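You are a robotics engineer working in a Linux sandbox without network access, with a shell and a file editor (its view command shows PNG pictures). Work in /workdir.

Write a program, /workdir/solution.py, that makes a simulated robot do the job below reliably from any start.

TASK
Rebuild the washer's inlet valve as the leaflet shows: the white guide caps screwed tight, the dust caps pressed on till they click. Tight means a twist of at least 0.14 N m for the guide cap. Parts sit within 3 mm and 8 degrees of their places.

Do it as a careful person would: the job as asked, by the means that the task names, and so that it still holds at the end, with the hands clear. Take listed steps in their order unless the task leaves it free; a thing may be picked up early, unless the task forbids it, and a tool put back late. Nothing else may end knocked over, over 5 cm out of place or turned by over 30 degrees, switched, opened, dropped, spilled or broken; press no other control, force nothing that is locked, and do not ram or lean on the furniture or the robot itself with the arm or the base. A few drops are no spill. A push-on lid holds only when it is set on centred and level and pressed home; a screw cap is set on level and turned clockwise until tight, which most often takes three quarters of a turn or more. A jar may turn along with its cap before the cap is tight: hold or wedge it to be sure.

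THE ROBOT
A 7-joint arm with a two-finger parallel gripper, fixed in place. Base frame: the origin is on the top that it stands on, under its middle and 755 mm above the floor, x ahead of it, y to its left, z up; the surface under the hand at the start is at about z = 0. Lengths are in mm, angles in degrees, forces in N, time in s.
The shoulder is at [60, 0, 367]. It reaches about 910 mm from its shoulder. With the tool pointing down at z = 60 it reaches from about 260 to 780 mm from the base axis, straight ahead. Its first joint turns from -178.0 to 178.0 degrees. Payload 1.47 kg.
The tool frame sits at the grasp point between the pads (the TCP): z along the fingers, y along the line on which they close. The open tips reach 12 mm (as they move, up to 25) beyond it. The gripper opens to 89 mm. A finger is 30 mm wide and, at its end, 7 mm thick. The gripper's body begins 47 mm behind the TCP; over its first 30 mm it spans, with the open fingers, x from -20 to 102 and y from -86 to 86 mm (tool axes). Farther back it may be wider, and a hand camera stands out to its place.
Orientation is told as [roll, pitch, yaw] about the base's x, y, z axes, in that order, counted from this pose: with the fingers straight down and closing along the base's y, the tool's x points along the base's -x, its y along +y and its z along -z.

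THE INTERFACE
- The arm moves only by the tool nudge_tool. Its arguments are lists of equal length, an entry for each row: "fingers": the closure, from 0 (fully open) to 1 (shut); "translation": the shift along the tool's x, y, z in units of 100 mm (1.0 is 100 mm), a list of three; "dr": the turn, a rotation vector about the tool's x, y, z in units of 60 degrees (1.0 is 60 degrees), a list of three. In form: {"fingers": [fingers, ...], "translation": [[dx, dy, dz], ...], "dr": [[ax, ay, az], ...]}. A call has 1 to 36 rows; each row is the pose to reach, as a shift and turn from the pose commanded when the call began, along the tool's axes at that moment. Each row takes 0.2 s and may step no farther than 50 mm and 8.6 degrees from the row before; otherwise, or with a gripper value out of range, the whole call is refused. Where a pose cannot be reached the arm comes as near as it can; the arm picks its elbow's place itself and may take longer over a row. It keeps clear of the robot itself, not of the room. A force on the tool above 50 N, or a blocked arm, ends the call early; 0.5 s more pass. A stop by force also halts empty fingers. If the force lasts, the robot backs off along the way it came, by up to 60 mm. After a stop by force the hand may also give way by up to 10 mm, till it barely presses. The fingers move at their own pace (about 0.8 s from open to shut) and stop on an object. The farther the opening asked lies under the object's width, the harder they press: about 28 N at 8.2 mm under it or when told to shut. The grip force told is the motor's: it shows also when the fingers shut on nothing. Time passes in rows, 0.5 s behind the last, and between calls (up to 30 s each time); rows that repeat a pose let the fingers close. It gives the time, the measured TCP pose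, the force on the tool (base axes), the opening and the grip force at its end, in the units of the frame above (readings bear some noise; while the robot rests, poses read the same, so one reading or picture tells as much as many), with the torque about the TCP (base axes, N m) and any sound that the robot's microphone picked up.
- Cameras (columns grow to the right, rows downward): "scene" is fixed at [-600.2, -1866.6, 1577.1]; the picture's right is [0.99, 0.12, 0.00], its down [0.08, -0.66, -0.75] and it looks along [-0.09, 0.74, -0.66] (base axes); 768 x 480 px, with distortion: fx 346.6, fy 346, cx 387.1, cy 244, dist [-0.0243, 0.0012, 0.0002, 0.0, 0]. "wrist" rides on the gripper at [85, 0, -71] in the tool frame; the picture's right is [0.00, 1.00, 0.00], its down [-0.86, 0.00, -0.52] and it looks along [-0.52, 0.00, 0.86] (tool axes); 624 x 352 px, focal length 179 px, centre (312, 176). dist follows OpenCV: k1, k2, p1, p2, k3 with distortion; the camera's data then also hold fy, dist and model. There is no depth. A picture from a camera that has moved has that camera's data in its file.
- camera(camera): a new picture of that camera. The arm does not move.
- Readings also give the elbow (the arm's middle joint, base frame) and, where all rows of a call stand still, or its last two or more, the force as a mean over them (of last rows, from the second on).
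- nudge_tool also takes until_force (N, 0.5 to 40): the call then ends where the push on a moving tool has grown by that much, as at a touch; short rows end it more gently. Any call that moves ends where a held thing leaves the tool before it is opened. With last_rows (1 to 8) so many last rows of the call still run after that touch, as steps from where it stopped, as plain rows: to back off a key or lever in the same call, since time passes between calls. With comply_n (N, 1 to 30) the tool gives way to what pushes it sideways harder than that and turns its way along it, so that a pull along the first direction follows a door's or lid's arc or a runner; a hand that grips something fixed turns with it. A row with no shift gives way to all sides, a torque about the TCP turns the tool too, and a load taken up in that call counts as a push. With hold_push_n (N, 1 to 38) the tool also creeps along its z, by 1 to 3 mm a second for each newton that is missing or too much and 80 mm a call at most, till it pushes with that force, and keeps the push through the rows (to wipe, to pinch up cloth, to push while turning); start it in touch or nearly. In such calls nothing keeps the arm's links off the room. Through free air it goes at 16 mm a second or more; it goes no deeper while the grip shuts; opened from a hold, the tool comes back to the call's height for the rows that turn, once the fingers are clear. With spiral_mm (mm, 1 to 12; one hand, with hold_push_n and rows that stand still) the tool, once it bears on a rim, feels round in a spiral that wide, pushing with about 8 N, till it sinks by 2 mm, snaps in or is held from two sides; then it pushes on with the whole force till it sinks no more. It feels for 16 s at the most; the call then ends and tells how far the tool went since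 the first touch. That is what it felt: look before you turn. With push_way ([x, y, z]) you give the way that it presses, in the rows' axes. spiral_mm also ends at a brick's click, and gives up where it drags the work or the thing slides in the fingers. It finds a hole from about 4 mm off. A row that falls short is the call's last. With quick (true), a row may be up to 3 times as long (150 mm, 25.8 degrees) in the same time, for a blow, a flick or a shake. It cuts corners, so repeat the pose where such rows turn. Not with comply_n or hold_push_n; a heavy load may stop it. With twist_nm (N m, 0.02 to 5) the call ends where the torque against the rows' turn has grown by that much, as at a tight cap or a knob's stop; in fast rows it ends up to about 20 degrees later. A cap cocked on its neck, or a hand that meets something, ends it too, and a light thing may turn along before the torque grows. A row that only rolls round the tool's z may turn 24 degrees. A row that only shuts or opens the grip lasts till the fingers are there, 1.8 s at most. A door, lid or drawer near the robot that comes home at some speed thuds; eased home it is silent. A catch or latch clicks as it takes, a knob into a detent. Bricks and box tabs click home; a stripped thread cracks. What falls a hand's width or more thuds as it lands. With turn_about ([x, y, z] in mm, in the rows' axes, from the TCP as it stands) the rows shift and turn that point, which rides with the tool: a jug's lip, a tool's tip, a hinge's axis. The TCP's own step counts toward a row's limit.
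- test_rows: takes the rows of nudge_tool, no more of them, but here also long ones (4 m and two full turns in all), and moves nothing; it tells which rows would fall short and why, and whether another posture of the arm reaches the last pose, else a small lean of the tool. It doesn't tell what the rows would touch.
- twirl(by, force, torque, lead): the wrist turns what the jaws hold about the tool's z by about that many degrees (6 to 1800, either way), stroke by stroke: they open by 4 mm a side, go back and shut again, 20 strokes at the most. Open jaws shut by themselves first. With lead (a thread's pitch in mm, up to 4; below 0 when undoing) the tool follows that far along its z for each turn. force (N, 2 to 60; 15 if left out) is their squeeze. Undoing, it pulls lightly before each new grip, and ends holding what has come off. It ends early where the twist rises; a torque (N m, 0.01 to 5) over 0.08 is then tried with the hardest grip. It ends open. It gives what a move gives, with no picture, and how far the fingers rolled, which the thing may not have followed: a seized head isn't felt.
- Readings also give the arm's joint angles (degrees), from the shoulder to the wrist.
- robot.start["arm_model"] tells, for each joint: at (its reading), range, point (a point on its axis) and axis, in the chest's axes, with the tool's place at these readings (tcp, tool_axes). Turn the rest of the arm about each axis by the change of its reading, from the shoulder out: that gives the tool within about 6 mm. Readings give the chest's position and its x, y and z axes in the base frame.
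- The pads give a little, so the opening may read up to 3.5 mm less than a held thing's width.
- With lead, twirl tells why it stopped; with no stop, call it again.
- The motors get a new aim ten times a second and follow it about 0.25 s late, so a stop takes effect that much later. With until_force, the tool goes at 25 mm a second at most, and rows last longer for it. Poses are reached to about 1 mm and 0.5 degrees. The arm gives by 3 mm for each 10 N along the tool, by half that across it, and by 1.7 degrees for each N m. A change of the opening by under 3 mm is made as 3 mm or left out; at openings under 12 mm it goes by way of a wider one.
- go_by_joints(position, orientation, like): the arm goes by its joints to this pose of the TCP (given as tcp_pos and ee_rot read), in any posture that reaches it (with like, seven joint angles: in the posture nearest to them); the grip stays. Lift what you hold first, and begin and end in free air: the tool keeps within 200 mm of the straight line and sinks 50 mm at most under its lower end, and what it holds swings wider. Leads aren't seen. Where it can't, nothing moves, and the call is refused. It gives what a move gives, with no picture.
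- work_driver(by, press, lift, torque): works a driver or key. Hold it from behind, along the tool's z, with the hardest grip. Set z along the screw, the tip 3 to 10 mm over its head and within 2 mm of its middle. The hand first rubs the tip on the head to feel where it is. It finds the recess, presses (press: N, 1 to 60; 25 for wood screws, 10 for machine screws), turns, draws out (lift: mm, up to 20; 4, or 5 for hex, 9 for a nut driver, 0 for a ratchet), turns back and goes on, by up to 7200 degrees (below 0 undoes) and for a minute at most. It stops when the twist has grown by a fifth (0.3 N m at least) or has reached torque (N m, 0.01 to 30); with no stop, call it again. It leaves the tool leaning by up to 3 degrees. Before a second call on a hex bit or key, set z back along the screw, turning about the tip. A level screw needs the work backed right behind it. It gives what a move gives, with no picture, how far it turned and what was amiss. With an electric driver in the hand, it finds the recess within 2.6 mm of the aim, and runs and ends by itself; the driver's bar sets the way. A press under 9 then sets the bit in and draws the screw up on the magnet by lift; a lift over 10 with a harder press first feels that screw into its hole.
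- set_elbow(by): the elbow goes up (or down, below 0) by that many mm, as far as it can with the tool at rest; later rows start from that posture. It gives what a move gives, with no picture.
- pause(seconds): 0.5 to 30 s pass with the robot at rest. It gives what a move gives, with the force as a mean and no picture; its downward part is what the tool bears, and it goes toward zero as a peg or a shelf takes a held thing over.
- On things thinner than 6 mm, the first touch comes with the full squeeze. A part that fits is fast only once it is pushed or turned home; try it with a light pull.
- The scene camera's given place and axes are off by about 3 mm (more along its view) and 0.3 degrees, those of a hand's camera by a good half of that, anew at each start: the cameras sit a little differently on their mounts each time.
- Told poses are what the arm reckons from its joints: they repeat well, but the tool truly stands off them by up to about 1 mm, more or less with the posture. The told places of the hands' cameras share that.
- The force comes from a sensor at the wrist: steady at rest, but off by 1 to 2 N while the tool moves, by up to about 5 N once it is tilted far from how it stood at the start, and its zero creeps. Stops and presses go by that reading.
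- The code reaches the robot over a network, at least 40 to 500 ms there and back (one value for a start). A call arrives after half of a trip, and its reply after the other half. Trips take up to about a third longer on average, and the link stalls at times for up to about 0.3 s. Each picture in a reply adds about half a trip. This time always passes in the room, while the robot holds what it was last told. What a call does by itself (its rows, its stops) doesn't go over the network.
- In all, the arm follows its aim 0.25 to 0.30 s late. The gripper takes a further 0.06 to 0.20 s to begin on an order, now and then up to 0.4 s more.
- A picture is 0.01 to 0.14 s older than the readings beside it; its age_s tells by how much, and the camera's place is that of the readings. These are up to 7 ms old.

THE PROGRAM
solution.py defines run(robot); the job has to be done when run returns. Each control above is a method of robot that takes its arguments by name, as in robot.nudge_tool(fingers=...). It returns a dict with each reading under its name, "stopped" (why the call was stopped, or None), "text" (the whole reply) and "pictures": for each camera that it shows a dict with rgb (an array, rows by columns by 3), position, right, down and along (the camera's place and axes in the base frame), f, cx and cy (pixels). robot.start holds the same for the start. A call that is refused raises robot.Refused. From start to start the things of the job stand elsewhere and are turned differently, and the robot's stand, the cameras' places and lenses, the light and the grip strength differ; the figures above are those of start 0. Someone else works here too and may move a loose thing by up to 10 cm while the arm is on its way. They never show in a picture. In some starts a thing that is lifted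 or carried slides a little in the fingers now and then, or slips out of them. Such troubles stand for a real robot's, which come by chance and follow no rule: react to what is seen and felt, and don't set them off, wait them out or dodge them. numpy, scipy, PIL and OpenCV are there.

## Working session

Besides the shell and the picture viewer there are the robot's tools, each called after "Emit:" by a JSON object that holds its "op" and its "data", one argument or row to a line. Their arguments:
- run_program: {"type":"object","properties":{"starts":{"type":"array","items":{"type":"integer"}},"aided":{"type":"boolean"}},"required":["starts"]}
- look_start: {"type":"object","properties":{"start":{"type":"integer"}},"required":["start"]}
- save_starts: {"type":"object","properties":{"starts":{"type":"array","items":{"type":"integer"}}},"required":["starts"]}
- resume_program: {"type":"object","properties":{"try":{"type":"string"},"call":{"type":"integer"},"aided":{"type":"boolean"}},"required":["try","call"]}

Start 0 reads:
clock: 0.0
tcp_pos: [451.6, -103.2, 291.3]
ee_rot: [0.0, 0.0, 0.1]
force: [0.0, 0.0, 0.0]
wrist_torque: [0.0, 0.0, 0.0]
finger_gap: 88.8
finger_force: 0.1
joint angles: [-103.7, -54.1, 71.9, 129.5, 51.5, 79.6, 124.5]
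elbow: [162.1, 210.1, 551.8]
chest position: [0.0, -0.2, 366.9]
chest axes: [[1.0, 0.0004, 0.0], [-0.0004, 1.0, 0.0], [0.0, 0.0, 1.0]]
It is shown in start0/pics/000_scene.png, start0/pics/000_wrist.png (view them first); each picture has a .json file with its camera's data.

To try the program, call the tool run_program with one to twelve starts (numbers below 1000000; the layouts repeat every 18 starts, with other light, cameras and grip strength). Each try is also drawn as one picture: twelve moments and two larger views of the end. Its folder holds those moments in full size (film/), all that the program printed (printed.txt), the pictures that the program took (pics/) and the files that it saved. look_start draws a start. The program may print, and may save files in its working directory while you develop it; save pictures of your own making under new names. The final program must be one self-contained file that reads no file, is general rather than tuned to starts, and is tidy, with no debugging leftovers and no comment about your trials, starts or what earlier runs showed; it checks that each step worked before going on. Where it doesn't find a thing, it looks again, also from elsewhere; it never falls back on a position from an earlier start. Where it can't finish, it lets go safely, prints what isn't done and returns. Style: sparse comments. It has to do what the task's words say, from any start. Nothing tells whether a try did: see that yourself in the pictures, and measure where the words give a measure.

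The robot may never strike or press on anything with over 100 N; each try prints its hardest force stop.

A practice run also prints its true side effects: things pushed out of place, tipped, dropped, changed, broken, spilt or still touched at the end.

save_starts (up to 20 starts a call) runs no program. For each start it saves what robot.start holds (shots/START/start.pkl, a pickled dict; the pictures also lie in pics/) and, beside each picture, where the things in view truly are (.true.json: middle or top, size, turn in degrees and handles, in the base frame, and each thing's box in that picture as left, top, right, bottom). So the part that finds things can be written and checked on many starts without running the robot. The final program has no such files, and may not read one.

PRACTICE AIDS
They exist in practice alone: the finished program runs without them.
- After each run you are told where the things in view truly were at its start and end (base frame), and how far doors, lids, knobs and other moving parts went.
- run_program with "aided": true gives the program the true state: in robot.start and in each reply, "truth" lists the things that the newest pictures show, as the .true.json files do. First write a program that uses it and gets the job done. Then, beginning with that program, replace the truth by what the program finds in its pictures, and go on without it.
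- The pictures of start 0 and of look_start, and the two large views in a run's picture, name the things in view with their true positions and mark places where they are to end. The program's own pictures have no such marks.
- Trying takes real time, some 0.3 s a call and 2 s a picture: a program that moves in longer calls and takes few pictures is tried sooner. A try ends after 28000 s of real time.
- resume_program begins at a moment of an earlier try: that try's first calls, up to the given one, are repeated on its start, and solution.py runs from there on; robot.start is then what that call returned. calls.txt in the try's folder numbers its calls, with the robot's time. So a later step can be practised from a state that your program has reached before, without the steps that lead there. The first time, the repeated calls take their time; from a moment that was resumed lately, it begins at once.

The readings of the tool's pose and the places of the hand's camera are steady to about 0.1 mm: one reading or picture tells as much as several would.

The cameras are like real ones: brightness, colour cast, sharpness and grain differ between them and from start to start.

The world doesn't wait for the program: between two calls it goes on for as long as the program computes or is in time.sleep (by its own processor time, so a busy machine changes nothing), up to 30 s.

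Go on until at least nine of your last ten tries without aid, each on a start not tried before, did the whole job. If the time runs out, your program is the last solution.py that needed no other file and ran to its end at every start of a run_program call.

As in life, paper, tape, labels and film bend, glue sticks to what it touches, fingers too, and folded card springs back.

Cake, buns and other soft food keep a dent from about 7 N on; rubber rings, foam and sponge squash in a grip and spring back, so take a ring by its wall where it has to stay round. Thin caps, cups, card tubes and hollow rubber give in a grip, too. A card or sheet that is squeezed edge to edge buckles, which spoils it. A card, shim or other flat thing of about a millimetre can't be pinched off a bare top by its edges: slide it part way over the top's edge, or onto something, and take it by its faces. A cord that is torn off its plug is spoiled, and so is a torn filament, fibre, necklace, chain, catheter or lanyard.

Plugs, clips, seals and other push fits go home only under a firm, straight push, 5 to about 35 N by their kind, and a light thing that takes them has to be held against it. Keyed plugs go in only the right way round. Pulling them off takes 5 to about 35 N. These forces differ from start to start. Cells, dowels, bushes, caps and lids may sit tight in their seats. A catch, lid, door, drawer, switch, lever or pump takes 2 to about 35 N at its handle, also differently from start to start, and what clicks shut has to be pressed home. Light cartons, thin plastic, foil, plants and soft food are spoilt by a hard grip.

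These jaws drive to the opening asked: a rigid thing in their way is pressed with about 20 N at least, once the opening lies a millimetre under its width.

```bash
cd /workdir; ls -laR . | head -50; cat start0/pics/*.json; nproc; free -g
```

```text
.:
total 16
drwxr-xr-x  4 agent agent 4096 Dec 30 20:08 .
drwxr-xr-x 22 root  root  4096 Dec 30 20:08 ..
drwxr-xr-x  2 agent agent 4096 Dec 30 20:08 pics
drwxr-xr-x  3 agent agent 4096 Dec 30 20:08 start0

./pics:
total 8
drwxr-xr-x 2 agent agent 4096 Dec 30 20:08 .
drwxr-xr-x 4 agent agent 4096 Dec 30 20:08 ..

./start0:
total 12
drwxr-xr-x 3 agent agent 4096 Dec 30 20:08 .
drwxr-xr-x 4 agent agent 4096 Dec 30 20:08 ..
drwxr-xr-x 2 agent agent 4096 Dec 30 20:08 pics

./start0/pics:
total 932
drwxr-xr-x 2 agent agent   4096 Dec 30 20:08 .
drwxr-xr-x 3 agent agent   4096 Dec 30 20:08 ..
-rw-r--r-- 1 agent agent    271 Jan  1  1970 000_scene.json
-rw-r--r-- 1 agent agent 617404 Jan  1  1970 000_scene.png
-rw-r--r-- 1 agent agent    193 Jan  1  1970 000_wrist.json
-rw-r--r-- 1 agent agent 316105 Jan  1  1970 000_wrist.png
{"position": [-600.2, -1866.6, 1577.1], "right": [0.9931, 0.1169, 0.0], "down": [0.0773, -0.6569, -0.75], "along": [-0.0877, 0.7448, -0.6615], "f": 346.6, "cx": 387.1, "cy": 244.0, "fy": 346.0, "dist": [-0.0243, 0.0012, 0.0002, 0.0, 0], "model": "radial", "age_s": 0.051}{"position": [366.6, -103.0, 361.4], "right": [-0.0027, 1.0, 0.0009], "down": [0.8564, 0.0018, 0.5164], "along": [0.5164, 0.0021, -0.8564], "f": 178.6, "cx": 312.0, "cy": 176.0, "age_s": 0.023}2
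               total        used        free      shared  buff/cache   available
Mem:               3           0           3           0           0           3
Swap:              0           0           0
```

View /workdir/start0/pics/000_scene.png

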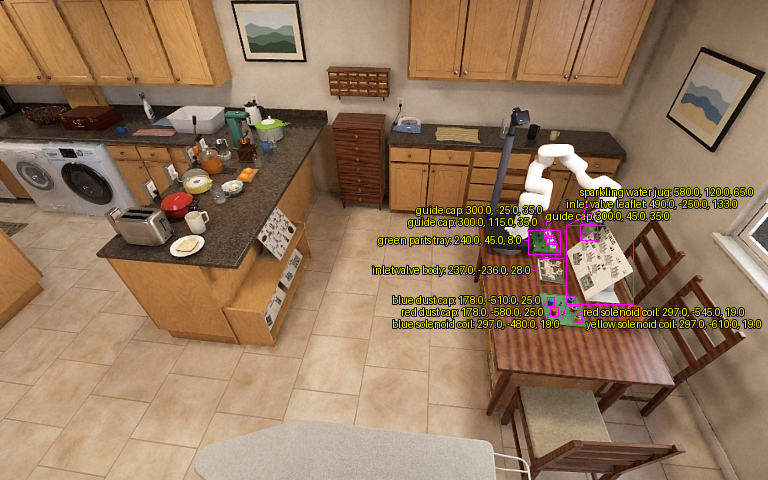

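View /workdir/start0/pics/000_wrist.png

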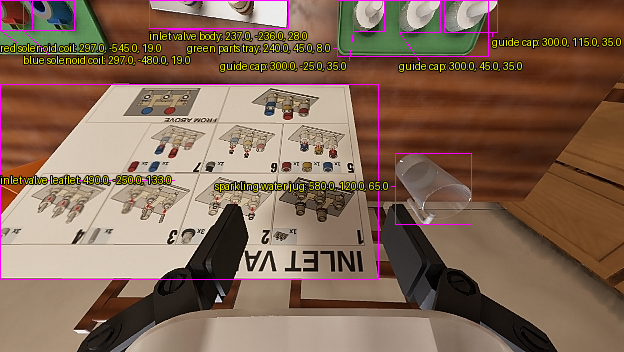

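Emit:
{"op": "save_starts", "data": {
  "starts": [0,1,2,3,4,5,6,7,8,9,10,11,12,13,14,15,16,17]
}}

```text
shots/0: start.pkl, pics/000_scene.true.json, pics/000_wrist.true.json
shots/1: start.pkl, pics/000_scene.true.json, pics/000_wrist.true.json
shots/2: start.pkl, pics/000_scene.true.json, pics/000_wrist.true.json
shots/3: start.pkl, pics/000_scene.true.json, pics/000_wrist.true.json
shots/4: start.pkl, pics/000_scene.true.json, pics/000_wrist.true.json
shots/5: start.pkl, pics/000_scene.true.json, pics/000_wrist.true.json
shots/6: start.pkl, pics/000_scene.true.json, pics/000_wrist.true.json
shots/7: start.pkl, pics/000_scene.true.json, pics/000_wrist.true.json
shots/8: start.pkl, pics/000_scene.true.json, pics/000_wrist.true.json
shots/9: start.pkl, pics/000_scene.true.json, pics/000_wrist.true.json
shots/10: start.pkl, pics/000_scene.true.json, pics/000_wrist.true.json
shots/11: start.pkl, pics/000_scene.true.json, pics/000_wrist.true.json
shots/12: start.pkl, pics/000_scene.true.json, pics/000_wrist.true.json
shots/13: start.pkl, pics/000_scene.true.json, pics/000_wrist.true.json
shots/14: start.pkl, pics/000_scene.true.json, pics/000_wrist.true.json
shots/15: start.pkl, pics/000_scene.true.json, pics/000_wrist.true.json
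shots/16: start.pkl, pics/000_scene.true.json, pics/000_wrist.true.json
shots/17: start.pkl, pics/000_scene.true.json, pics/000_wrist.true.json
```

```bash
cd /workdir; ls -R shots | head -30; cat shots/0/pics/*.true.json; python3 -c "
import pickle
d=pickle.load(open('shots/0/start.pkl','rb'))
for k,v in d.items():
    if k!='pictures': print(k,v)
"; python3 --version; pip list 2>/dev/null
```

```text
shots:
0
1
10
11
12
13
14
15
16
17
2
3
4
5
6
7
8
9

shots/0:
pics
start.pkl

shots/0/pics:
000_scene.json
000_scene.png
000_scene.true.json
000_wrist.json
000_wrist.png
{"time_s": 0.0, "things": [{"name": "inlet valve body", "centre": [237.0, -236.0, 28.0], "size": [200.0, 136.0, 56.0], "yaw": -96.0, "tilt": 0, "foot_top_z": [0.0, 56.0], "box": [537, 258, 563, 285]}, {"name": "red solenoid coil", "centre": [297.0, -545.0, 19.0], "size": [31.0, 34.0, 28.0], "yaw": -90.0, "tilt": 0, "foot_top_z": [5.0, 33.0], "box": [569, 306, 579, 313]}, {"name": "yellow solenoid coil", "centre": [297.0, -610.0, 19.0], "size": [31.0, 34.0, 28.0], "yaw": -90.0, "tilt": 0, "foot_top_z": [5.0, 33.0], "box": [573, 315, 582, 322]}, {"name": "blue solenoid coil", "centre": [297.0, -480.0, 19.0], "size": [31.0, 34.0, 28.0], "yaw": -90.0, "tilt": 0, "foot_top_z": [5.0, 33.0], "box": [566, 296, 575, 304]}, {"name": "guide cap", "centre": [300.0, 115.0, 35.0], "size": [38.0, 38.0, 60.0], "yaw": -90.0, "tilt": 0, "foot_top_z": [5.0, 65.0], "box": [544, 229, 551, 238]}, {"name": "guide cap", "centre": [300.0, 45.0, 35.0], "size": [38.0, 38.0, 60.0], "yaw": -90.0, "tilt": 0, "foot_top_z": [5.0, 65.0], "box": [546, 236, 554, 244]}, {"name": "guide cap", "centre": [300.0, -25.0, 35.0], "size": [38.0, 38.0, 60.0], "yaw": -90.0, "tilt": 0, "foot_top_z": [5.0, 65.0], "box": [549, 242, 556, 251]}, {"name":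 "red dust cap", "centre": [178.0, -580.0, 25.0], "size": [32.0, 32.0, 39.0], "yaw": -90.0, "tilt": 0, "foot_top_z": [5.0, 44.0], "box": [550, 307, 558, 316]}, {"name": "blue dust cap", "centre": [178.0, -510.0, 25.0], "size": [32.0, 32.0, 39.0], "yaw": -90.0, "tilt": 0, "foot_top_z": [5.0, 44.0], "box": [547, 297, 554, 306]}, {"name": "inlet valve leaflet", "centre": [490.0, -250.0, 133.0], "size": [420.0, 193.0, 265.0], "yaw": -90.0, "tilt": 0, "foot_top_z": [0.0, 265.0], "box": [566, 225, 633, 304]}, {"name": "sparkling water jug", "centre": [580.0, 120.0, 65.0], "size": [115.0, 72.0, 130.0], "yaw": 0.0, "tilt": 0, "foot_top_z": [0.0, 130.0], "handles": [[630.0, 120.0, 75.0]], "box": [580, 224, 597, 240]}, {"name": "green parts tray", "centre": [240.0, 45.0, 8.0], "size": [220.0, 220.0, 16.0], "yaw": -90.0, "tilt": 0, "foot_top_z": [0.0, 16.0], "box": [528, 230, 560, 254]}]}{"time_s": 0.0, "things": [{"name": "inlet valve body", "centre": [237.0, -236.0, 28.0], "size": [200.0, 136.0, 56.0], "yaw": -96.0, "tilt": 0, "foot_top_z": [0.0, 56.0], "box": [149, 0, 288, 28]}, {"name": "red solenoid coil", "centre": [297.0, -545.0, 19.0], "size": [31.0, 34.0, 28.0], "yaw": -90.0, "tilt": 0, "foot_top_z": [5.0, 33.0], "box": [0, 0, 32, 30]}, {"name": "yellow solenoid coil", "centre": [297.0, -610.0, 19.0], "size": [31.0, 34.0, 28.0], "yaw": -90.0, "tilt": 0, "foot_top_z": [5.0, 33.0]}, {"name": "blue solenoid coil", "centre": [297.0, -480.0, 19.0], "size": [31.0, 34.0, 28.0], "yaw": -90.0, "tilt": 0, "foot_top_z": [5.0, 33.0], "box": [23, 0, 74, 30]}, {"name": "guide cap", "centre": [300.0, 115.0, 35.0], "size": [38.0, 38.0, 60.0], "yaw": -90.0, "tilt": 0, "foot_top_z": [5.0, 65.0], "box": [444, 0, 497, 32]}, {"name": "guide cap", "centre": [300.0, 45.0, 35.0], "size": [38.0, 38.0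, 60.0], "yaw": -90.0, "tilt": 0, "foot_top_z": [5.0, 65.0], "box": [399, 0, 440, 32]}, {"name": "guide cap", "centre": [300.0, -25.0, 35.0], "size": [38.0, 38.0, 60.0], "yaw": -90.0, "tilt": 0, "foot_top_z": [5.0, 65.0], "box": [353, 0, 384, 31]}, {"name": "red dust cap", "centre": [178.0, -580.0, 25.0], "size": [32.0, 32.0, 39.0], "yaw": -90.0, "tilt": 0, "foot_top_z": [5.0, 44.0]}, {"name": "blue dust cap", "centre": [178.0, -510.0, 25.0], "size": [32.0, 32.0, 39.0], "yaw": -90.0, "tilt": 0, "foot_top_z": [5.0, 44.0]}, {"name": "inlet valve leaflet", "centre": [490.0, -250.0, 133.0], "size": [420.0, 193.0, 265.0], "yaw": -90.0, "tilt": 0, "foot_top_z": [0.0, 265.0], "box": [0, 84, 378, 279]}, {"name": "sparkling water jug", "centre": [580.0, 120.0, 65.0], "size": [115.0, 72.0, 130.0], "yaw": 0.0, "tilt": 0, "foot_top_z": [0.0, 130.0], "handles": [[630.0, 120.0, 75.0]], "box": [395, 153, 471, 224]}, {"name": "green parts tray", "centre": [240.0, 45.0, 8.0], "size": [220.0, 220.0, 16.0], "yaw": -90.0, "tilt": 0, "foot_top_z": [0.0, 16.0], "box": [337, 0, 488, 56]}]}stopped None
text clock: 0.0
tcp_pos: [451.6, -103.2, 291.3]
ee_rot: [0.0, 0.0, 0.1]
force: [0.0, 0.0, 0.0]
wrist_torque: [0.0, 0.0, 0.0]
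finger_gap: 88.8
finger_force: 0.1
joint angles: [-103.7, -54.1, 71.9, 129.5, 51.5, 79.6, 124.5]
elbow: [162.1, 210.1, 551.8]
chest position: [0.0, -0.2, 366.9]
chest axes: [[1.0, 0.0004, 0.0], [-0.0004, 1.0, 0.0], [0.0, 0.0, 1.0]]
clock 0.0
tcp_pos [451.6, -103.2, 291.3]
ee_rot [0.0, 0.0, 0.1]
force [0.0, 0.0, 0.0]
wrist_torque [0.0, 0.0, 0.0]
finger_gap 88.8
finger_force 0.1
joint angles [-103.7, -54.1, 71.9, 129.5, 51.5, 79.6, 124.5]
elbow [162.1, 210.1, 551.8]
chest position [0.0, -0.2, 366.9]
chest axes [[1.0, 0.0004, 0.0], [-0.0004, 1.0, 0.0], [0.0, 0.0, 1.0]]
arm_model {'at': [-103.66, -54.1, 71.93, 129.51, 51.53, 79.65, 124.45], 'range': [[-175.0, 175.0], [-116.0, 118.0], [-175.0, 175.0], [-3.0, 181.0], [-175.0, 175.0], [-95.0, 178.0], [-175.0, 175.0]], 'point': [[60.0, 0.0, 0.0], [60.0, 0.0, 0.0], [116.0, 230.6, 171.8], [162.3, 209.6, 185.0], [408.3, -40.7, 171.1], [408.3, -40.7, 171.1], [451.4, -103.3, 74.1]], 'axis': [[0.0, 0.0, 1.0], [0.9717, -0.2361, 0.0], [0.1913, 0.7872, 0.5863], [0.433, 0.4684, -0.7702], [0.5579, -0.8103, -0.1792], [0.8237, 0.5671, 0.0002], [0.0004, -0.0003, -1.0]], 'slides': [False, False, False, False, False, False, False], 'tcp': [451.5, -103.3, -75.7], 'tool_axes': [[-1.0, -0.0017, -0.0004], [-0.0017, 1.0, -0.0003], [0.0004, -0.0003, -1.0]]}
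Python 3.13.15
```

```bash
cd /workdir; python3 -c "
import json,pickle
for s in range(18):
    d=pickle.load(open(f'shots/{s}/start.pkl','rb'))
    print('==',s,d['tcp_pos'],d['ee_rot'],d['joint angles'],d['chest position'])
    for k,p in d['pictures'].items(): print('  ',k,p['rgb'].shape,p['position'],p['f'],p.get('dist'))
    seen=set()
    for c in ['scene','wrist']:
        for t in json.load(open(f'shots/{s}/pics/000_{c}.true.json'))['things']:
            key=(t['name'],tuple(t['centre']))
            if key in seen: continue
            seen.add(key)
            print('     ',t['name'],t['centre'],t['size'],t['yaw'])
" > /tmp/all.txt; head -120 /tmp/all.txt; python3 -c "
import numpy,scipy,cv2,PIL;print(numpy.__version__,scipy.__version__,cv2.__version__,PIL.__version__)"; python3 -c "import matplotlib"; python3 -c "import torch";  which gcc g++ cc
```

```text
== 0 [451.6, -103.2, 291.3] [0.0, 0.0, 0.1] [-103.7, -54.1, 71.9, 129.5, 51.5, 79.6, 124.5] [0.0, -0.2, 366.9]
   scene (480, 768, 3) [ -600.2 -1866.6  1577.1] 346.6 [-0.0243  0.0012  0.0002  0.      0.    ]
   wrist (352, 624, 3) [ 366.6 -103.   361.4] 178.6 None
      inlet valve body [237.0, -236.0, 28.0] [200.0, 136.0, 56.0] -96.0
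      red solenoid coil [297.0, -545.0, 19.0] [31.0, 34.0, 28.0] -90.0
      yellow solenoid coil [297.0, -610.0, 19.0] [31.0, 34.0, 28.0] -90.0
      blue solenoid coil [297.0, -480.0, 19.0] [31.0, 34.0, 28.0] -90.0
      guide cap [300.0, 115.0, 35.0] [38.0, 38.0, 60.0] -90.0
      guide cap [300.0, 45.0, 35.0] [38.0, 38.0, 60.0] -90.0
      guide cap [300.0, -25.0, 35.0] [38.0, 38.0, 60.0] -90.0
      red dust cap [178.0, -580.0, 25.0] [32.0, 32.0, 39.0] -90.0
      blue dust cap [178.0, -510.0, 25.0] [32.0, 32.0, 39.0] -90.0
      inlet valve leaflet [490.0, -250.0, 133.0] [420.0, 193.0, 265.0] -90.0
      sparkling water jug [580.0, 120.0, 65.0] [115.0, 72.0, 130.0] 0.0
      green parts tray [240.0, 45.0, 8.0] [220.0, 220.0, 16.0] -90.0
== 1 [37.5, -408.1, 340.9] [0.0, 0.0, 0.0] [-99.2, -12.2, 5.6, 127.5, 1.3, 64.6, 85.7] [0.1, 0.0, 367.2]
   scene (480, 768, 3) [-1080.6 -2347.7   940. ] 342.2 [-0.0243  0.0012  0.0002  0.      0.    ]
   wrist (352, 624, 3) [ -47.4 -407.8  410.9] 178.6 None
      inlet valve body [239.0, -225.0, 28.0] [200.0, 136.0, 56.0] -97.0
      steel plunger [240.0, 110.0, 20.0] [9.0, 9.0, 30.0] -90.0
      red solenoid coil [297.0, -545.0, 19.0] [31.0, 34.0, 28.0] -90.0
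      steel plunger [240.0, 45.0, 20.0] [9.0, 9.0, 30.0] -90.0
      yellow solenoid coil [297.0, -610.0, 19.0] [31.0, 34.0, 28.0] -90.0
      steel plunger [240.0, -20.0, 20.0] [9.0, 9.0, 30.0] -90.0
      blue solenoid coil [297.0, -480.0, 19.0] [31.0, 34.0, 28.0] -90.0
      inlet screen [235.0, -510.0, 16.0] [18.0, 18.0, 22.0] -90.0
      inlet screen [235.0, -580.0, 16.0] [18.0, 18.0, 22.0] -90.0
      guide cap [300.0, 115.0, 35.0] [38.0, 38.0, 60.0] -90.0
      guide cap [300.0, 45.0, 35.0] [38.0, 38.0, 60.0] -90.0
      guide cap [300.0, -25.0, 35.0] [38.0, 38.0, 60.0] -90.0
      red dust cap [178.0, -580.0, 25.0] [32.0, 32.0, 39.0] -90.0
      blue dust cap [178.0, -510.0, 25.0] [32.0, 32.0, 39.0] -90.0
      green parts tray [240.0, -545.0, 6.0] [220.0, 220.0, 11.0] -90.0
== 2 [488.1, -216.5, 297.8] [0.1, 0.0, 0.0] [-32.4, 3.7, 5.6, 117.6, -0.3, 58.8, 153.4] [-0.1, 0.1, 367.0]
   scene (480, 768, 3) [-1040.2 -2400.3   772.4] 358.4 [-0.0243  0.0012  0.0002  0.      0.    ]
   wrist (352, 624, 3) [ 403.5 -216.7  368. ] 178.6 None
      inlet valve body [226.0, -192.0, 28.0] [200.0, 136.0, 56.0] -92.0
      red solenoid coil [297.0, -495.0, 19.0] [31.0, 34.0, 28.0] -90.0
      yellow solenoid coil [297.0, -560.0, 19.0] [31.0, 34.0, 28.0] -90.0
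      blue solenoid coil [297.0, -430.0, 19.0] [31.0, 34.0, 28.0] -90.0
      guide cap [300.0, 165.0, 35.0] [38.0, 38.0, 60.0] -90.0
      guide cap [300.0, 95.0, 35.0] [38.0, 38.0, 60.0] -90.0
      guide cap [300.0, 25.0, 35.0] [38.0, 38.0, 60.0] -90.0
      red dust cap [178.0, -530.0, 25.0] [32.0, 32.0, 39.0] -90.0
      blue dust cap [178.0, -460.0, 25.0] [32.0, 32.0, 39.0] -90.0
      inlet valve leaflet [490.0, -200.0, 133.0] [420.0, 193.0, 265.0] -90.0
      juice jug [580.0, -570.0, 65.0] [123.0, 80.0, 130.0] 0.0
== 3 [13.1, -516.6, 344.7] [-0.1, 0.0, 0.1] [-91.7, 8.7, -3.7, 103.5, 0.6, 67.7, 84.3] [-0.0, -0.0, 367.1]
   scene (480, 768, 3) [-1825.1 -2653.7   491.7] 347.1 [-0.0243  0.0012  0.0002  0.      0.    ]
   wrist (352, 624, 3) [ -72.4 -516.4  415.1] 178.6 None
      inlet valve body [281.0, -284.0, 28.0] [200.0, 136.0, 56.0] -91.0
      valve diaphragm [230.0, 60.0, 13.0] [20.0, 20.0, 16.0] -90.0
      steel plunger [290.0, 60.0, 20.0] [9.0, 9.0, 30.0] -90.0
      red solenoid coil [347.0, -595.0, 19.0] [31.0, 34.0, 28.0] -90.0
      valve diaphragm [230.0, -5.0, 13.0] [20.0, 20.0, 16.0] -90.0
      steel plunger [290.0, -5.0, 20.0] [9.0, 9.0, 30.0] -90.0
      yellow solenoid coil [347.0, -660.0, 19.0] [31.0, 34.0, 28.0] -90.0
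      valve diaphragm [230.0, -70.0, 13.0] [20.0, 20.0, 16.0] -90.0
      blue solenoid coil [347.0, -530.0, 19.0] [31.0, 34.0, 28.0] -90.0
      inlet screen [285.0, -560.0, 16.0] [18.0, 18.0, 22.0] -90.0
      inlet screen [285.0, -630.0, 16.0] [18.0, 18.0, 22.0] -90.0
      guide cap [350.0, 65.0, 35.0] [38.0, 38.0, 60.0] -90.0
      guide cap [350.0, -5.0, 35.0] [38.0, 38.0, 60.0] -90.0
      guide cap [350.0, -75.0, 35.0] [38.0, 38.0, 60.0] -90.0
      red dust cap [228.0, -630.0, 25.0] [32.0, 32.0, 39.0] -90.0
      blue dust cap [228.0, -560.0, 25.0] [32.0, 32.0, 39.0] -90.0
== 4 [462.6, -266.3, 269.7] [0.0, 0.0, 0.0] [-52.1, 6.4, 19.2, 119.5, -2.6, 54.5, 148.4] [-0.1, 0.1, 367.1]
   scene (480, 768, 3) [ -587.6 -2083.7  1199.3] 346.2 [-0.0243  0.0012  0.0002  0.      0.    ]
   wrist (352, 624, 3) [ 377.5 -265.9  340.1] 178.6 None
      inlet valve body [246.0, -222.0, 28.0] [200.0, 136.0, 56.0] -106.0
      red solenoid coil [297.0, -545.0, 19.0] [31.0, 34.0, 28.0] -90.0
      yellow solenoid coil [297.0, -610.0, 19.0] [31.0, 34.0, 28.0] -90.0
      blue solenoid coil [297.0, -480.0, 19.0] [31.0, 34.0, 28.0] -90.0
      guide cap [300.0, 115.0, 35.0] [38.0, 38.0, 60.0] -90.0
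      guide cap [300.0, 45.0, 35.0] [38.0, 38.0, 60.0] -90.0
      guide cap [300.0, -25.0, 35.0] [38.0, 38.0, 60.0] -90.0
      red dust cap [178.0, -580.0, 25.0] [32.0, 32.0, 39.0] -90.0
      blue dust cap [178.0, -510.0, 25.0] [32.0, 32.0, 39.0] -90.0
      inlet valve leaflet [490.0, -250.0, 133.0] [420.0, 193.0, 265.0] -90.0
      juice jug [580.0, -620.0, 65.0] [123.0, 80.0, 130.0] 0.0
      green parts tray [240.0, -545.0, 6.0] [220.0, 220.0, 11.0] -90.0
== 5 [20.3, -472.3, 282.2] [0.0, 0.0, 0.1] [-93.2, 3.6, -1.6, 120.3, 0.1, 56.1, 85.0] [-0.0, -0.0, 367.1]
   scene (480, 768, 3) [-1723.6 -2566.5   654.6] 345.1 [-0.0243  0.0012  0.0002  0.      0.    ]
   wrist (352, 624, 3) [ -65.2 -472.6  352.5] 178.6 None
      inlet valve body [299.0, -236.0, 28.0] [200.0, 136.0, 56.0] -86.0
      valve diaphragm [230.0, 110.0, 13.0] [20.0, 20.0, 16.0] -90.0
      steel plunger [290.0, 110.0, 20.0] [9.0, 9.0, 30.0] -90.0
      red solenoid coil [347.0, -545.0, 19.0] [31.0, 34.0, 28.0] -90.0
      valve diaphragm [230.0, 45.0, 13.0] [20.0, 20.0, 16.0] -90.0
      steel plunger [290.0, 45.0, 20.0] [9.0, 9.0, 30.0] -90.0
      yellow solenoid coil [347.0, -610.0, 19.0] [31.0, 34.0, 28.0] -90.0
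      valve diaphragm [230.0, -20.0, 13.0] [20.0, 20.0, 16.0] -90.0
      steel plunger [290.0, -20.0, 20.0] [9.0, 9.0, 30.0] -90.0
      blue solenoid coil [347.0, -480.0, 19.0] [31.0, 34.0, 28.0] -90.0
      inlet screen [285.0, -510.0, 16.0] [18.0, 18.0, 22.0] -90.0
      inlet screen [285.0, -580.0, 16.0] [18.0, 18.0, 22.0] -90.0
      guide cap [350.0, 115.0, 35.0] [38.0, 38.0, 60.0] -90.0
      guide cap [350.0, 45.0, 35.0] [38.0, 38.0, 60.0] -90.0
      guide cap [350.0, -25.0, 35.0] [38.0, 38.0, 60.0] -90.0
      red dust cap [228.0, -580.0, 25.0] [32.0, 32.0, 39.0] -90.0
== 6 [-20.2, -357.4, 333.3] [0.0, 0.0, 0.0] [-109.0, -20.2, 5.7, 136.0, 2.2, 64.1, 75.5] [-0.1, 0.0, 367.0]
   scene (480, 768, 3) [ -536.7 -2061.4  1109.1] 344.0 [-0.0243  0.0012  0.0002  0.      0.    ]
   wrist (352, 624, 3) [-105.4 -357.5  403.6] 178.6 None
      inlet valve body [292.0, -233.0, 28.0] [200.0, 136.0, 56.0] -87.0
      valve diaphragm [230.0, 110.0, 13.0] [20.0, 20.0, 16.0] -90.0
      red solenoid coil [347.0, -545.0, 19.0] [31.0, 34.0, 28.0] -90.0
      valve diaphragm [230.0, 45.0, 13.0] [20.0, 20.0, 16.0] -90.0
      yellow solenoid coil [347.0, -610.0, 19.0] [31.0, 34.0, 28.0] -90.0
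      valve diaphragm [230.0, -20.0, 13.0] [20.0, 20.0, 16.0] -90.0
      blue solenoid coil [347.0, -480.0, 19.0] [31.0, 34.0, 28.0] -90.0
      inlet screen [285.0, -510.0, 16.0] [18.0, 18.0, 22.0] -90.0
      guide cap [350.0, 115.0, 35.0] [38.0, 38.0, 60.0] -90.0
      guide cap [350.0, 45.0, 35.0] [38.0, 38.0, 60.0] -90.0
      guide cap [350.0, -25.0, 35.0] [38.0, 38.0, 60.0] -90.0
      red dust cap [228.0, -580.0, 25.0] [32.0, 32.0, 39.0] -90.0
      blue dust cap [228.0, -510.0, 25.0] [32.0, 32.0, 39.0] -90.0
== 7 [-8.4, -435.5, 306.1] [0.0, 0.0, 0.0] [-100.8, -4.1, 1.8, 125.1, 0.1, 59.0, 80.9] [0.0, -0.0, 367.0]
   scene (480, 768, 3) [-1305.6 -2406.8  1102.3] 340.4 [-0.0243  0.0012  0.0002  0.      0.    ]
   wrist (352, 624, 3) [ -93.2 -435.4  376.8] 178.6 None
      inlet valve body [248.0, -297.0, 28.0] [200.0, 136.0, 56.0] -94.0
2.3.5 1.16.1 4.12.0 12.3.0Traceback (most recent call last):
  File "<string>", line 1, in <module>
    import matplotlib
ModuleNotFoundError: No module named 'matplotlib'
Traceback (most recent call last):
  File "<string>", line 1, in <module>
    import torch
ModuleNotFoundError: No module named 'torch'
which: no gcc in (/usr/local/sbin:/usr/local/bin:/usr/sbin:/usr/bin:/sbin:/bin)
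which: no g++ in (/usr/local/sbin:/usr/local/bin:/usr/sbin:/usr/bin:/sbin:/bin)
which: no cc in (/usr/local/sbin:/usr/local/bin:/usr/sbin:/usr/bin:/sbin:/bin)
```

```bash
cd /workdir; mkdir -p v; python3 -c "
from PIL import Image
W=Image.new('RGB',(624*3,352*3))
for s in range(9):
    W.paste(Image.open(f'shots/{s}/pics/000_wrist.png'),((s%3)*624,(s//3)*352))
W.save('v/a.png')
for s in range(9):
    W.paste(Image.open(f'shots/{s+9}/pics/000_wrist.png'),((s%3)*624,(s//3)*352))
W.save('v/b.png')
Image.open('shots/0/pics/000_wrist.png').crop((0,70,400,290)).rotate(180).resize((1600,880),Image.LANCZOS).save('v/c.png')
"
```

```text
(no output)
```

View /workdir/v/a.png

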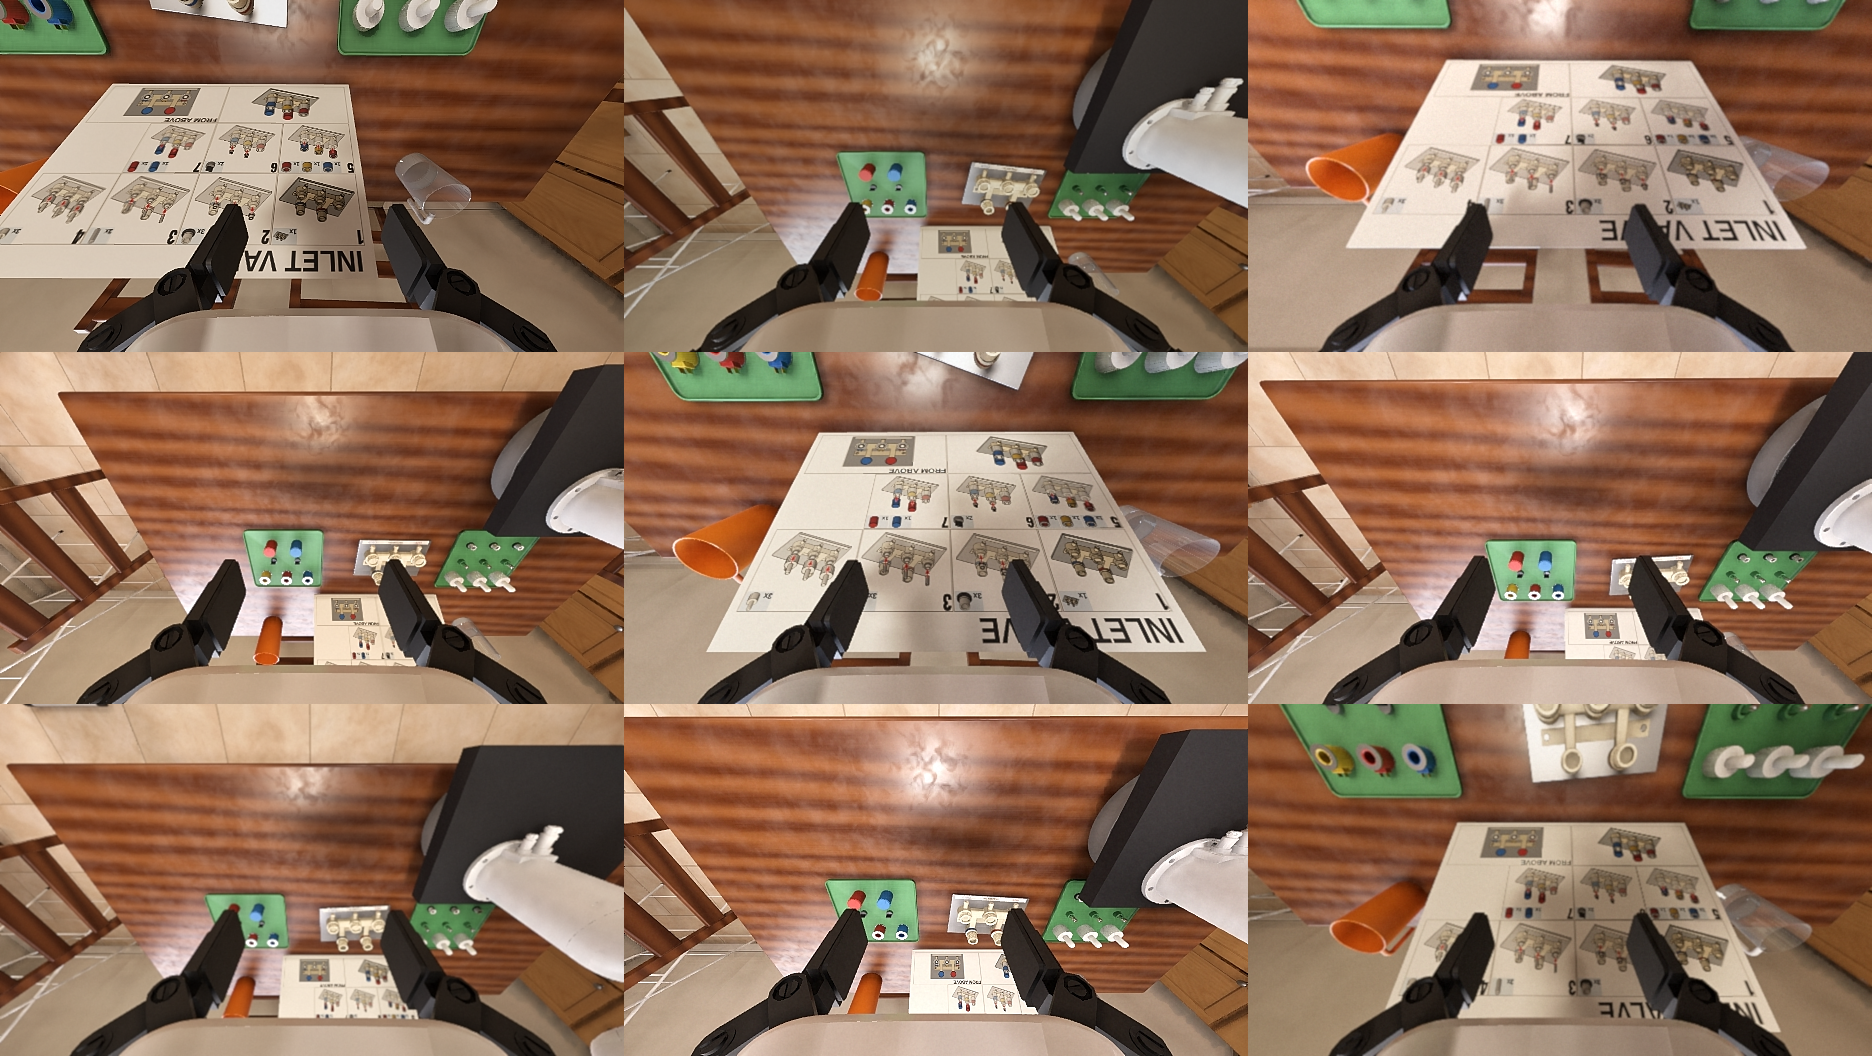

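View /workdir/v/c.png

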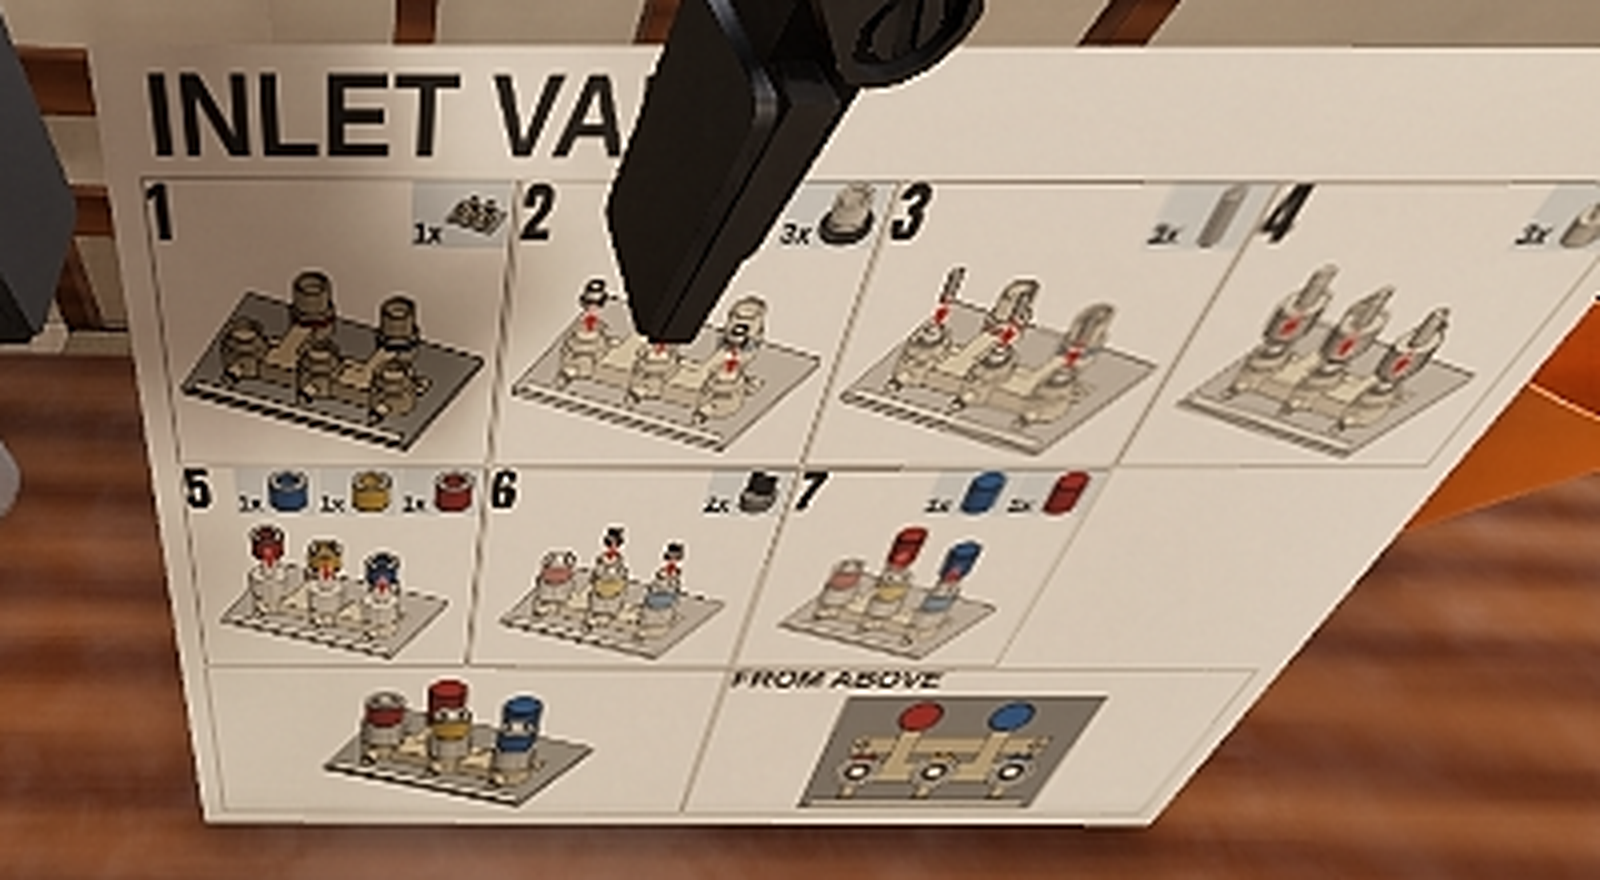

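View /workdir/v/b.png

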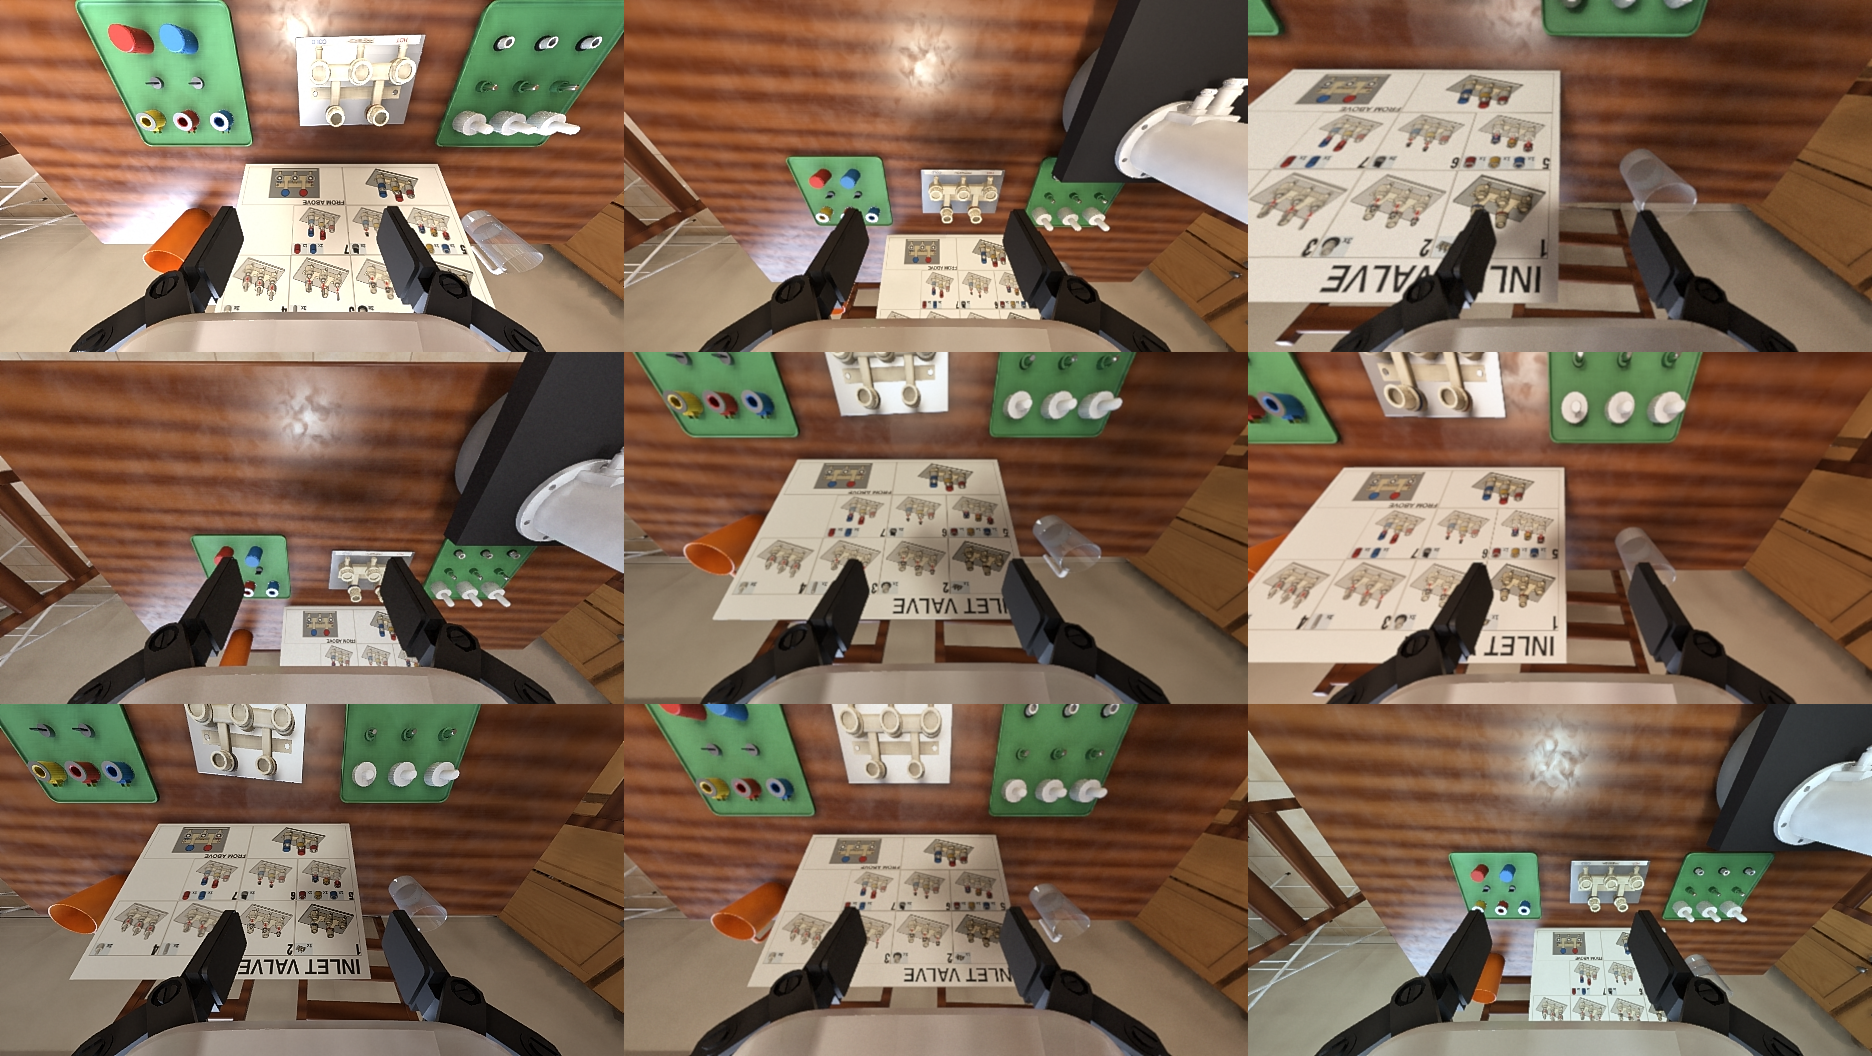

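```bash
cd /workdir; grep -E "==|valve body|leaflet|tray|jug" /tmp/all.txt | cut -c1-140
```

```text
== 0 [451.6, -103.2, 291.3] [0.0, 0.0, 0.1] [-103.7, -54.1, 71.9, 129.5, 51.5, 79.6, 124.5] [0.0, -0.2, 366.9]
      inlet valve body [237.0, -236.0, 28.0] [200.0, 136.0, 56.0] -96.0
      inlet valve leaflet [490.0, -250.0, 133.0] [420.0, 193.0, 265.0] -90.0
      sparkling water jug [580.0, 120.0, 65.0] [115.0, 72.0, 130.0] 0.0
      green parts tray [240.0, 45.0, 8.0] [220.0, 220.0, 16.0] -90.0
== 1 [37.5, -408.1, 340.9] [0.0, 0.0, 0.0] [-99.2, -12.2, 5.6, 127.5, 1.3, 64.6, 85.7] [0.1, 0.0, 367.2]
      inlet valve body [239.0, -225.0, 28.0] [200.0, 136.0, 56.0] -97.0
      green parts tray [240.0, -545.0, 6.0] [220.0, 220.0, 11.0] -90.0
== 2 [488.1, -216.5, 297.8] [0.1, 0.0, 0.0] [-32.4, 3.7, 5.6, 117.6, -0.3, 58.8, 153.4] [-0.1, 0.1, 367.0]
      inlet valve body [226.0, -192.0, 28.0] [200.0, 136.0, 56.0] -92.0
      inlet valve leaflet [490.0, -200.0, 133.0] [420.0, 193.0, 265.0] -90.0
      juice jug [580.0, -570.0, 65.0] [123.0, 80.0, 130.0] 0.0
== 3 [13.1, -516.6, 344.7] [-0.1, 0.0, 0.1] [-91.7, 8.7, -3.7, 103.5, 0.6, 67.7, 84.3] [-0.0, -0.0, 367.1]
      inlet valve body [281.0, -284.0, 28.0] [200.0, 136.0, 56.0] -91.0
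== 4 [462.6, -266.3, 269.7] [0.0, 0.0, 0.0] [-52.1, 6.4, 19.2, 119.5, -2.6, 54.5, 148.4] [-0.1, 0.1, 367.1]
      inlet valve body [246.0, -222.0, 28.0] [200.0, 136.0, 56.0] -106.0
      inlet valve leaflet [490.0, -250.0, 133.0] [420.0, 193.0, 265.0] -90.0
      juice jug [580.0, -620.0, 65.0] [123.0, 80.0, 130.0] 0.0
      green parts tray [240.0, -545.0, 6.0] [220.0, 220.0, 11.0] -90.0
== 5 [20.3, -472.3, 282.2] [0.0, 0.0, 0.1] [-93.2, 3.6, -1.6, 120.3, 0.1, 56.1, 85.0] [-0.0, -0.0, 367.1]
      inlet valve body [299.0, -236.0, 28.0] [200.0, 136.0, 56.0] -86.0
== 6 [-20.2, -357.4, 333.3] [0.0, 0.0, 0.0] [-109.0, -20.2, 5.7, 136.0, 2.2, 64.1, 75.5] [-0.1, 0.0, 367.0]
      inlet valve body [292.0, -233.0, 28.0] [200.0, 136.0, 56.0] -87.0
== 7 [-8.4, -435.5, 306.1] [0.0, 0.0, 0.0] [-100.8, -4.1, 1.8, 125.1, 0.1, 59.0, 80.9] [0.0, -0.0, 367.0]
      inlet valve body [248.0, -297.0, 28.0] [200.0, 136.0, 56.0] -94.0
      green parts tray [240.0, -595.0, 6.0] [220.0, 220.0, 11.0] -90.0
== 8 [400.0, -319.4, 272.1] [0.0, 0.0, 0.0] [-39.2, 3.0, -4.1, 123.0, 0.3, 54.1, 136.5] [0.0, 0.2, 366.9]
      inlet valve body [252.0, -271.0, 28.0] [200.0, 136.0, 56.0] -86.0
      inlet valve leaflet [490.0, -300.0, 133.0] [420.0, 193.0, 265.0] -90.0
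      green parts tray [240.0, -595.0, 6.0] [220.0, 220.0, 11.0] -90.0
== 9 [347.8, -366.0, 283.2] [0.0, 0.0, 0.0] [-51.9, 2.0, 0.1, 122.1, 0.0, 55.9, 128.1] [0.0, 0.1, 367.1]
      inlet valve body [289.0, -290.0, 28.0] [200.0, 136.0, 56.0] -89.0
== 10 [43.5, -361.3, 307.8] [0.1, 0.2, 0.2] [-97.6, -19.7, 4.7, 139.9, 1.6, 59.8, 85.9] [-0.0, -0.0, 367.1]
      inlet valve body [232.0, -297.0, 28.0] [200.0, 136.0, 56.0] -90.0
      green parts tray [240.0, -595.0, 6.0] [220.0, 220.0, 11.0] -90.0
== 11 [526.9, -86.6, 262.4] [0.0, 0.0, 0.0] [12.5, 5.7, -23.5, 121.9, 2.9, 52.9, 167.3] [-0.1, -0.0, 367.1]
      inlet valve body [290.0, -282.0, 28.0] [200.0, 136.0, 56.0] -92.0
      sparkling water jug [630.0, 70.0, 65.0] [115.0, 72.0, 130.0] 0.0
      inlet valve leaflet [540.0, -300.0, 133.0] [420.0, 193.0, 265.0] -90.0
      green parts tray [290.0, -5.0, 8.0] [220.0, 220.0, 16.0] -90.0
== 12 [37.6, -375.3, 277.4] [0.0, 0.0, 0.1] [-99.1, -14.5, 5.5, 140.6, 1.7, 53.9, 85.1] [0.1, 0.1, 367.2]
      inlet valve body [293.0, -227.0, 28.0] [200.0, 136.0, 56.0] -91.0
== 13 [407.1, -219.8, 332.2] [0.1, 0.0, -0.3] [-39.6, -11.3, 6.8, 128.1, 1.5, 63.2, 146.6] [0.0, -0.0, 367.0]
      inlet valve body [244.0, -298.0, 28.0] [200.0, 136.0, 56.0] -88.0
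      inlet valve leaflet [490.0, -300.0, 133.0] [420.0, 193.0, 265.0] -90.0
      sparkling water jug [580.0, 70.0, 65.0] [115.0, 72.0, 130.0] 0.0
== 14 [453.1, -96.1, 287.4] [0.0, 0.0, 0.2] [-102.8, -54.4, 72.4, 129.9, 52.1, 79.4, 125.2] [0.0, 0.0, 366.9]
      inlet valve body [293.0, -286.0, 28.0] [200.0, 136.0, 56.0] -91.0
      inlet valve leaflet [540.0, -300.0, 133.0] [420.0, 193.0, 265.0] -90.0
      sparkling water jug [630.0, 70.0, 65.0] [115.0, 72.0, 130.0] 0.0
      green parts tray [290.0, -5.0, 8.0] [220.0, 220.0, 16.0] -90.0
== 15 [430.8, -171.1, 338.8] [0.0, 0.0, 0.2] [-60.5, -14.6, 33.0, 127.7, 8.7, 64.8, 147.8] [0.0, -0.0, 366.9]
      inlet valve body [288.0, -285.0, 28.0] [200.0, 136.0, 56.0] -95.0
      inlet valve leaflet [540.0, -300.0, 133.0] [420.0, 193.0, 265.0] -90.0
      green parts tray [290.0, -5.0, 8.0] [220.0, 220.0, 16.0] -90.0
== 16 [401.9, -229.6, 339.3] [0.0, 0.0, 0.1] [-41.0, -11.5, 6.7, 127.1, 1.5, 64.3, 144.9] [0.1, -0.1, 366.9]
      inlet valve body [270.0, -300.0, 28.0] [200.0, 136.0, 56.0] -90.0
== 17 [94.1, -429.3, 349.0] [0.0, 0.0, 0.0] [-88.4, -8.2, 2.8, 122.1, 0.4, 66.0, 94.1] [0.1, 0.3, 367.1]
      inlet valve body [270.0, -300.0, 28.0] [200.0, 136.0, 56.0] -90.0
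```

Emit:
{"op": "look_start", "data": {
  "start": 1
}}

```text
clock: 0.0
tcp_pos: [37.5, -408.1, 340.9]
ee_rot: [0.0, 0.0, 0.0]
force: [0.0, 0.0, 0.0]
wrist_torque: [0.0, 0.0, 0.0]
finger_gap: 88.8
finger_force: 0.0
joint angles: [-99.2, -12.2, 5.6, 127.5, 1.3, 64.6, 85.7]
elbow: [67.1, 9.9, 664.0]
chest position: [0.1, 0.0, 367.2]
chest axes: [[1.0, 0.0, 0.0], [0.0, 1.0, 0.0], [0.0, 0.0, 1.0]]
pictures: runs/002_start1/pics/000_scene.png, runs/002_start1/pics/000_wrist.png
```

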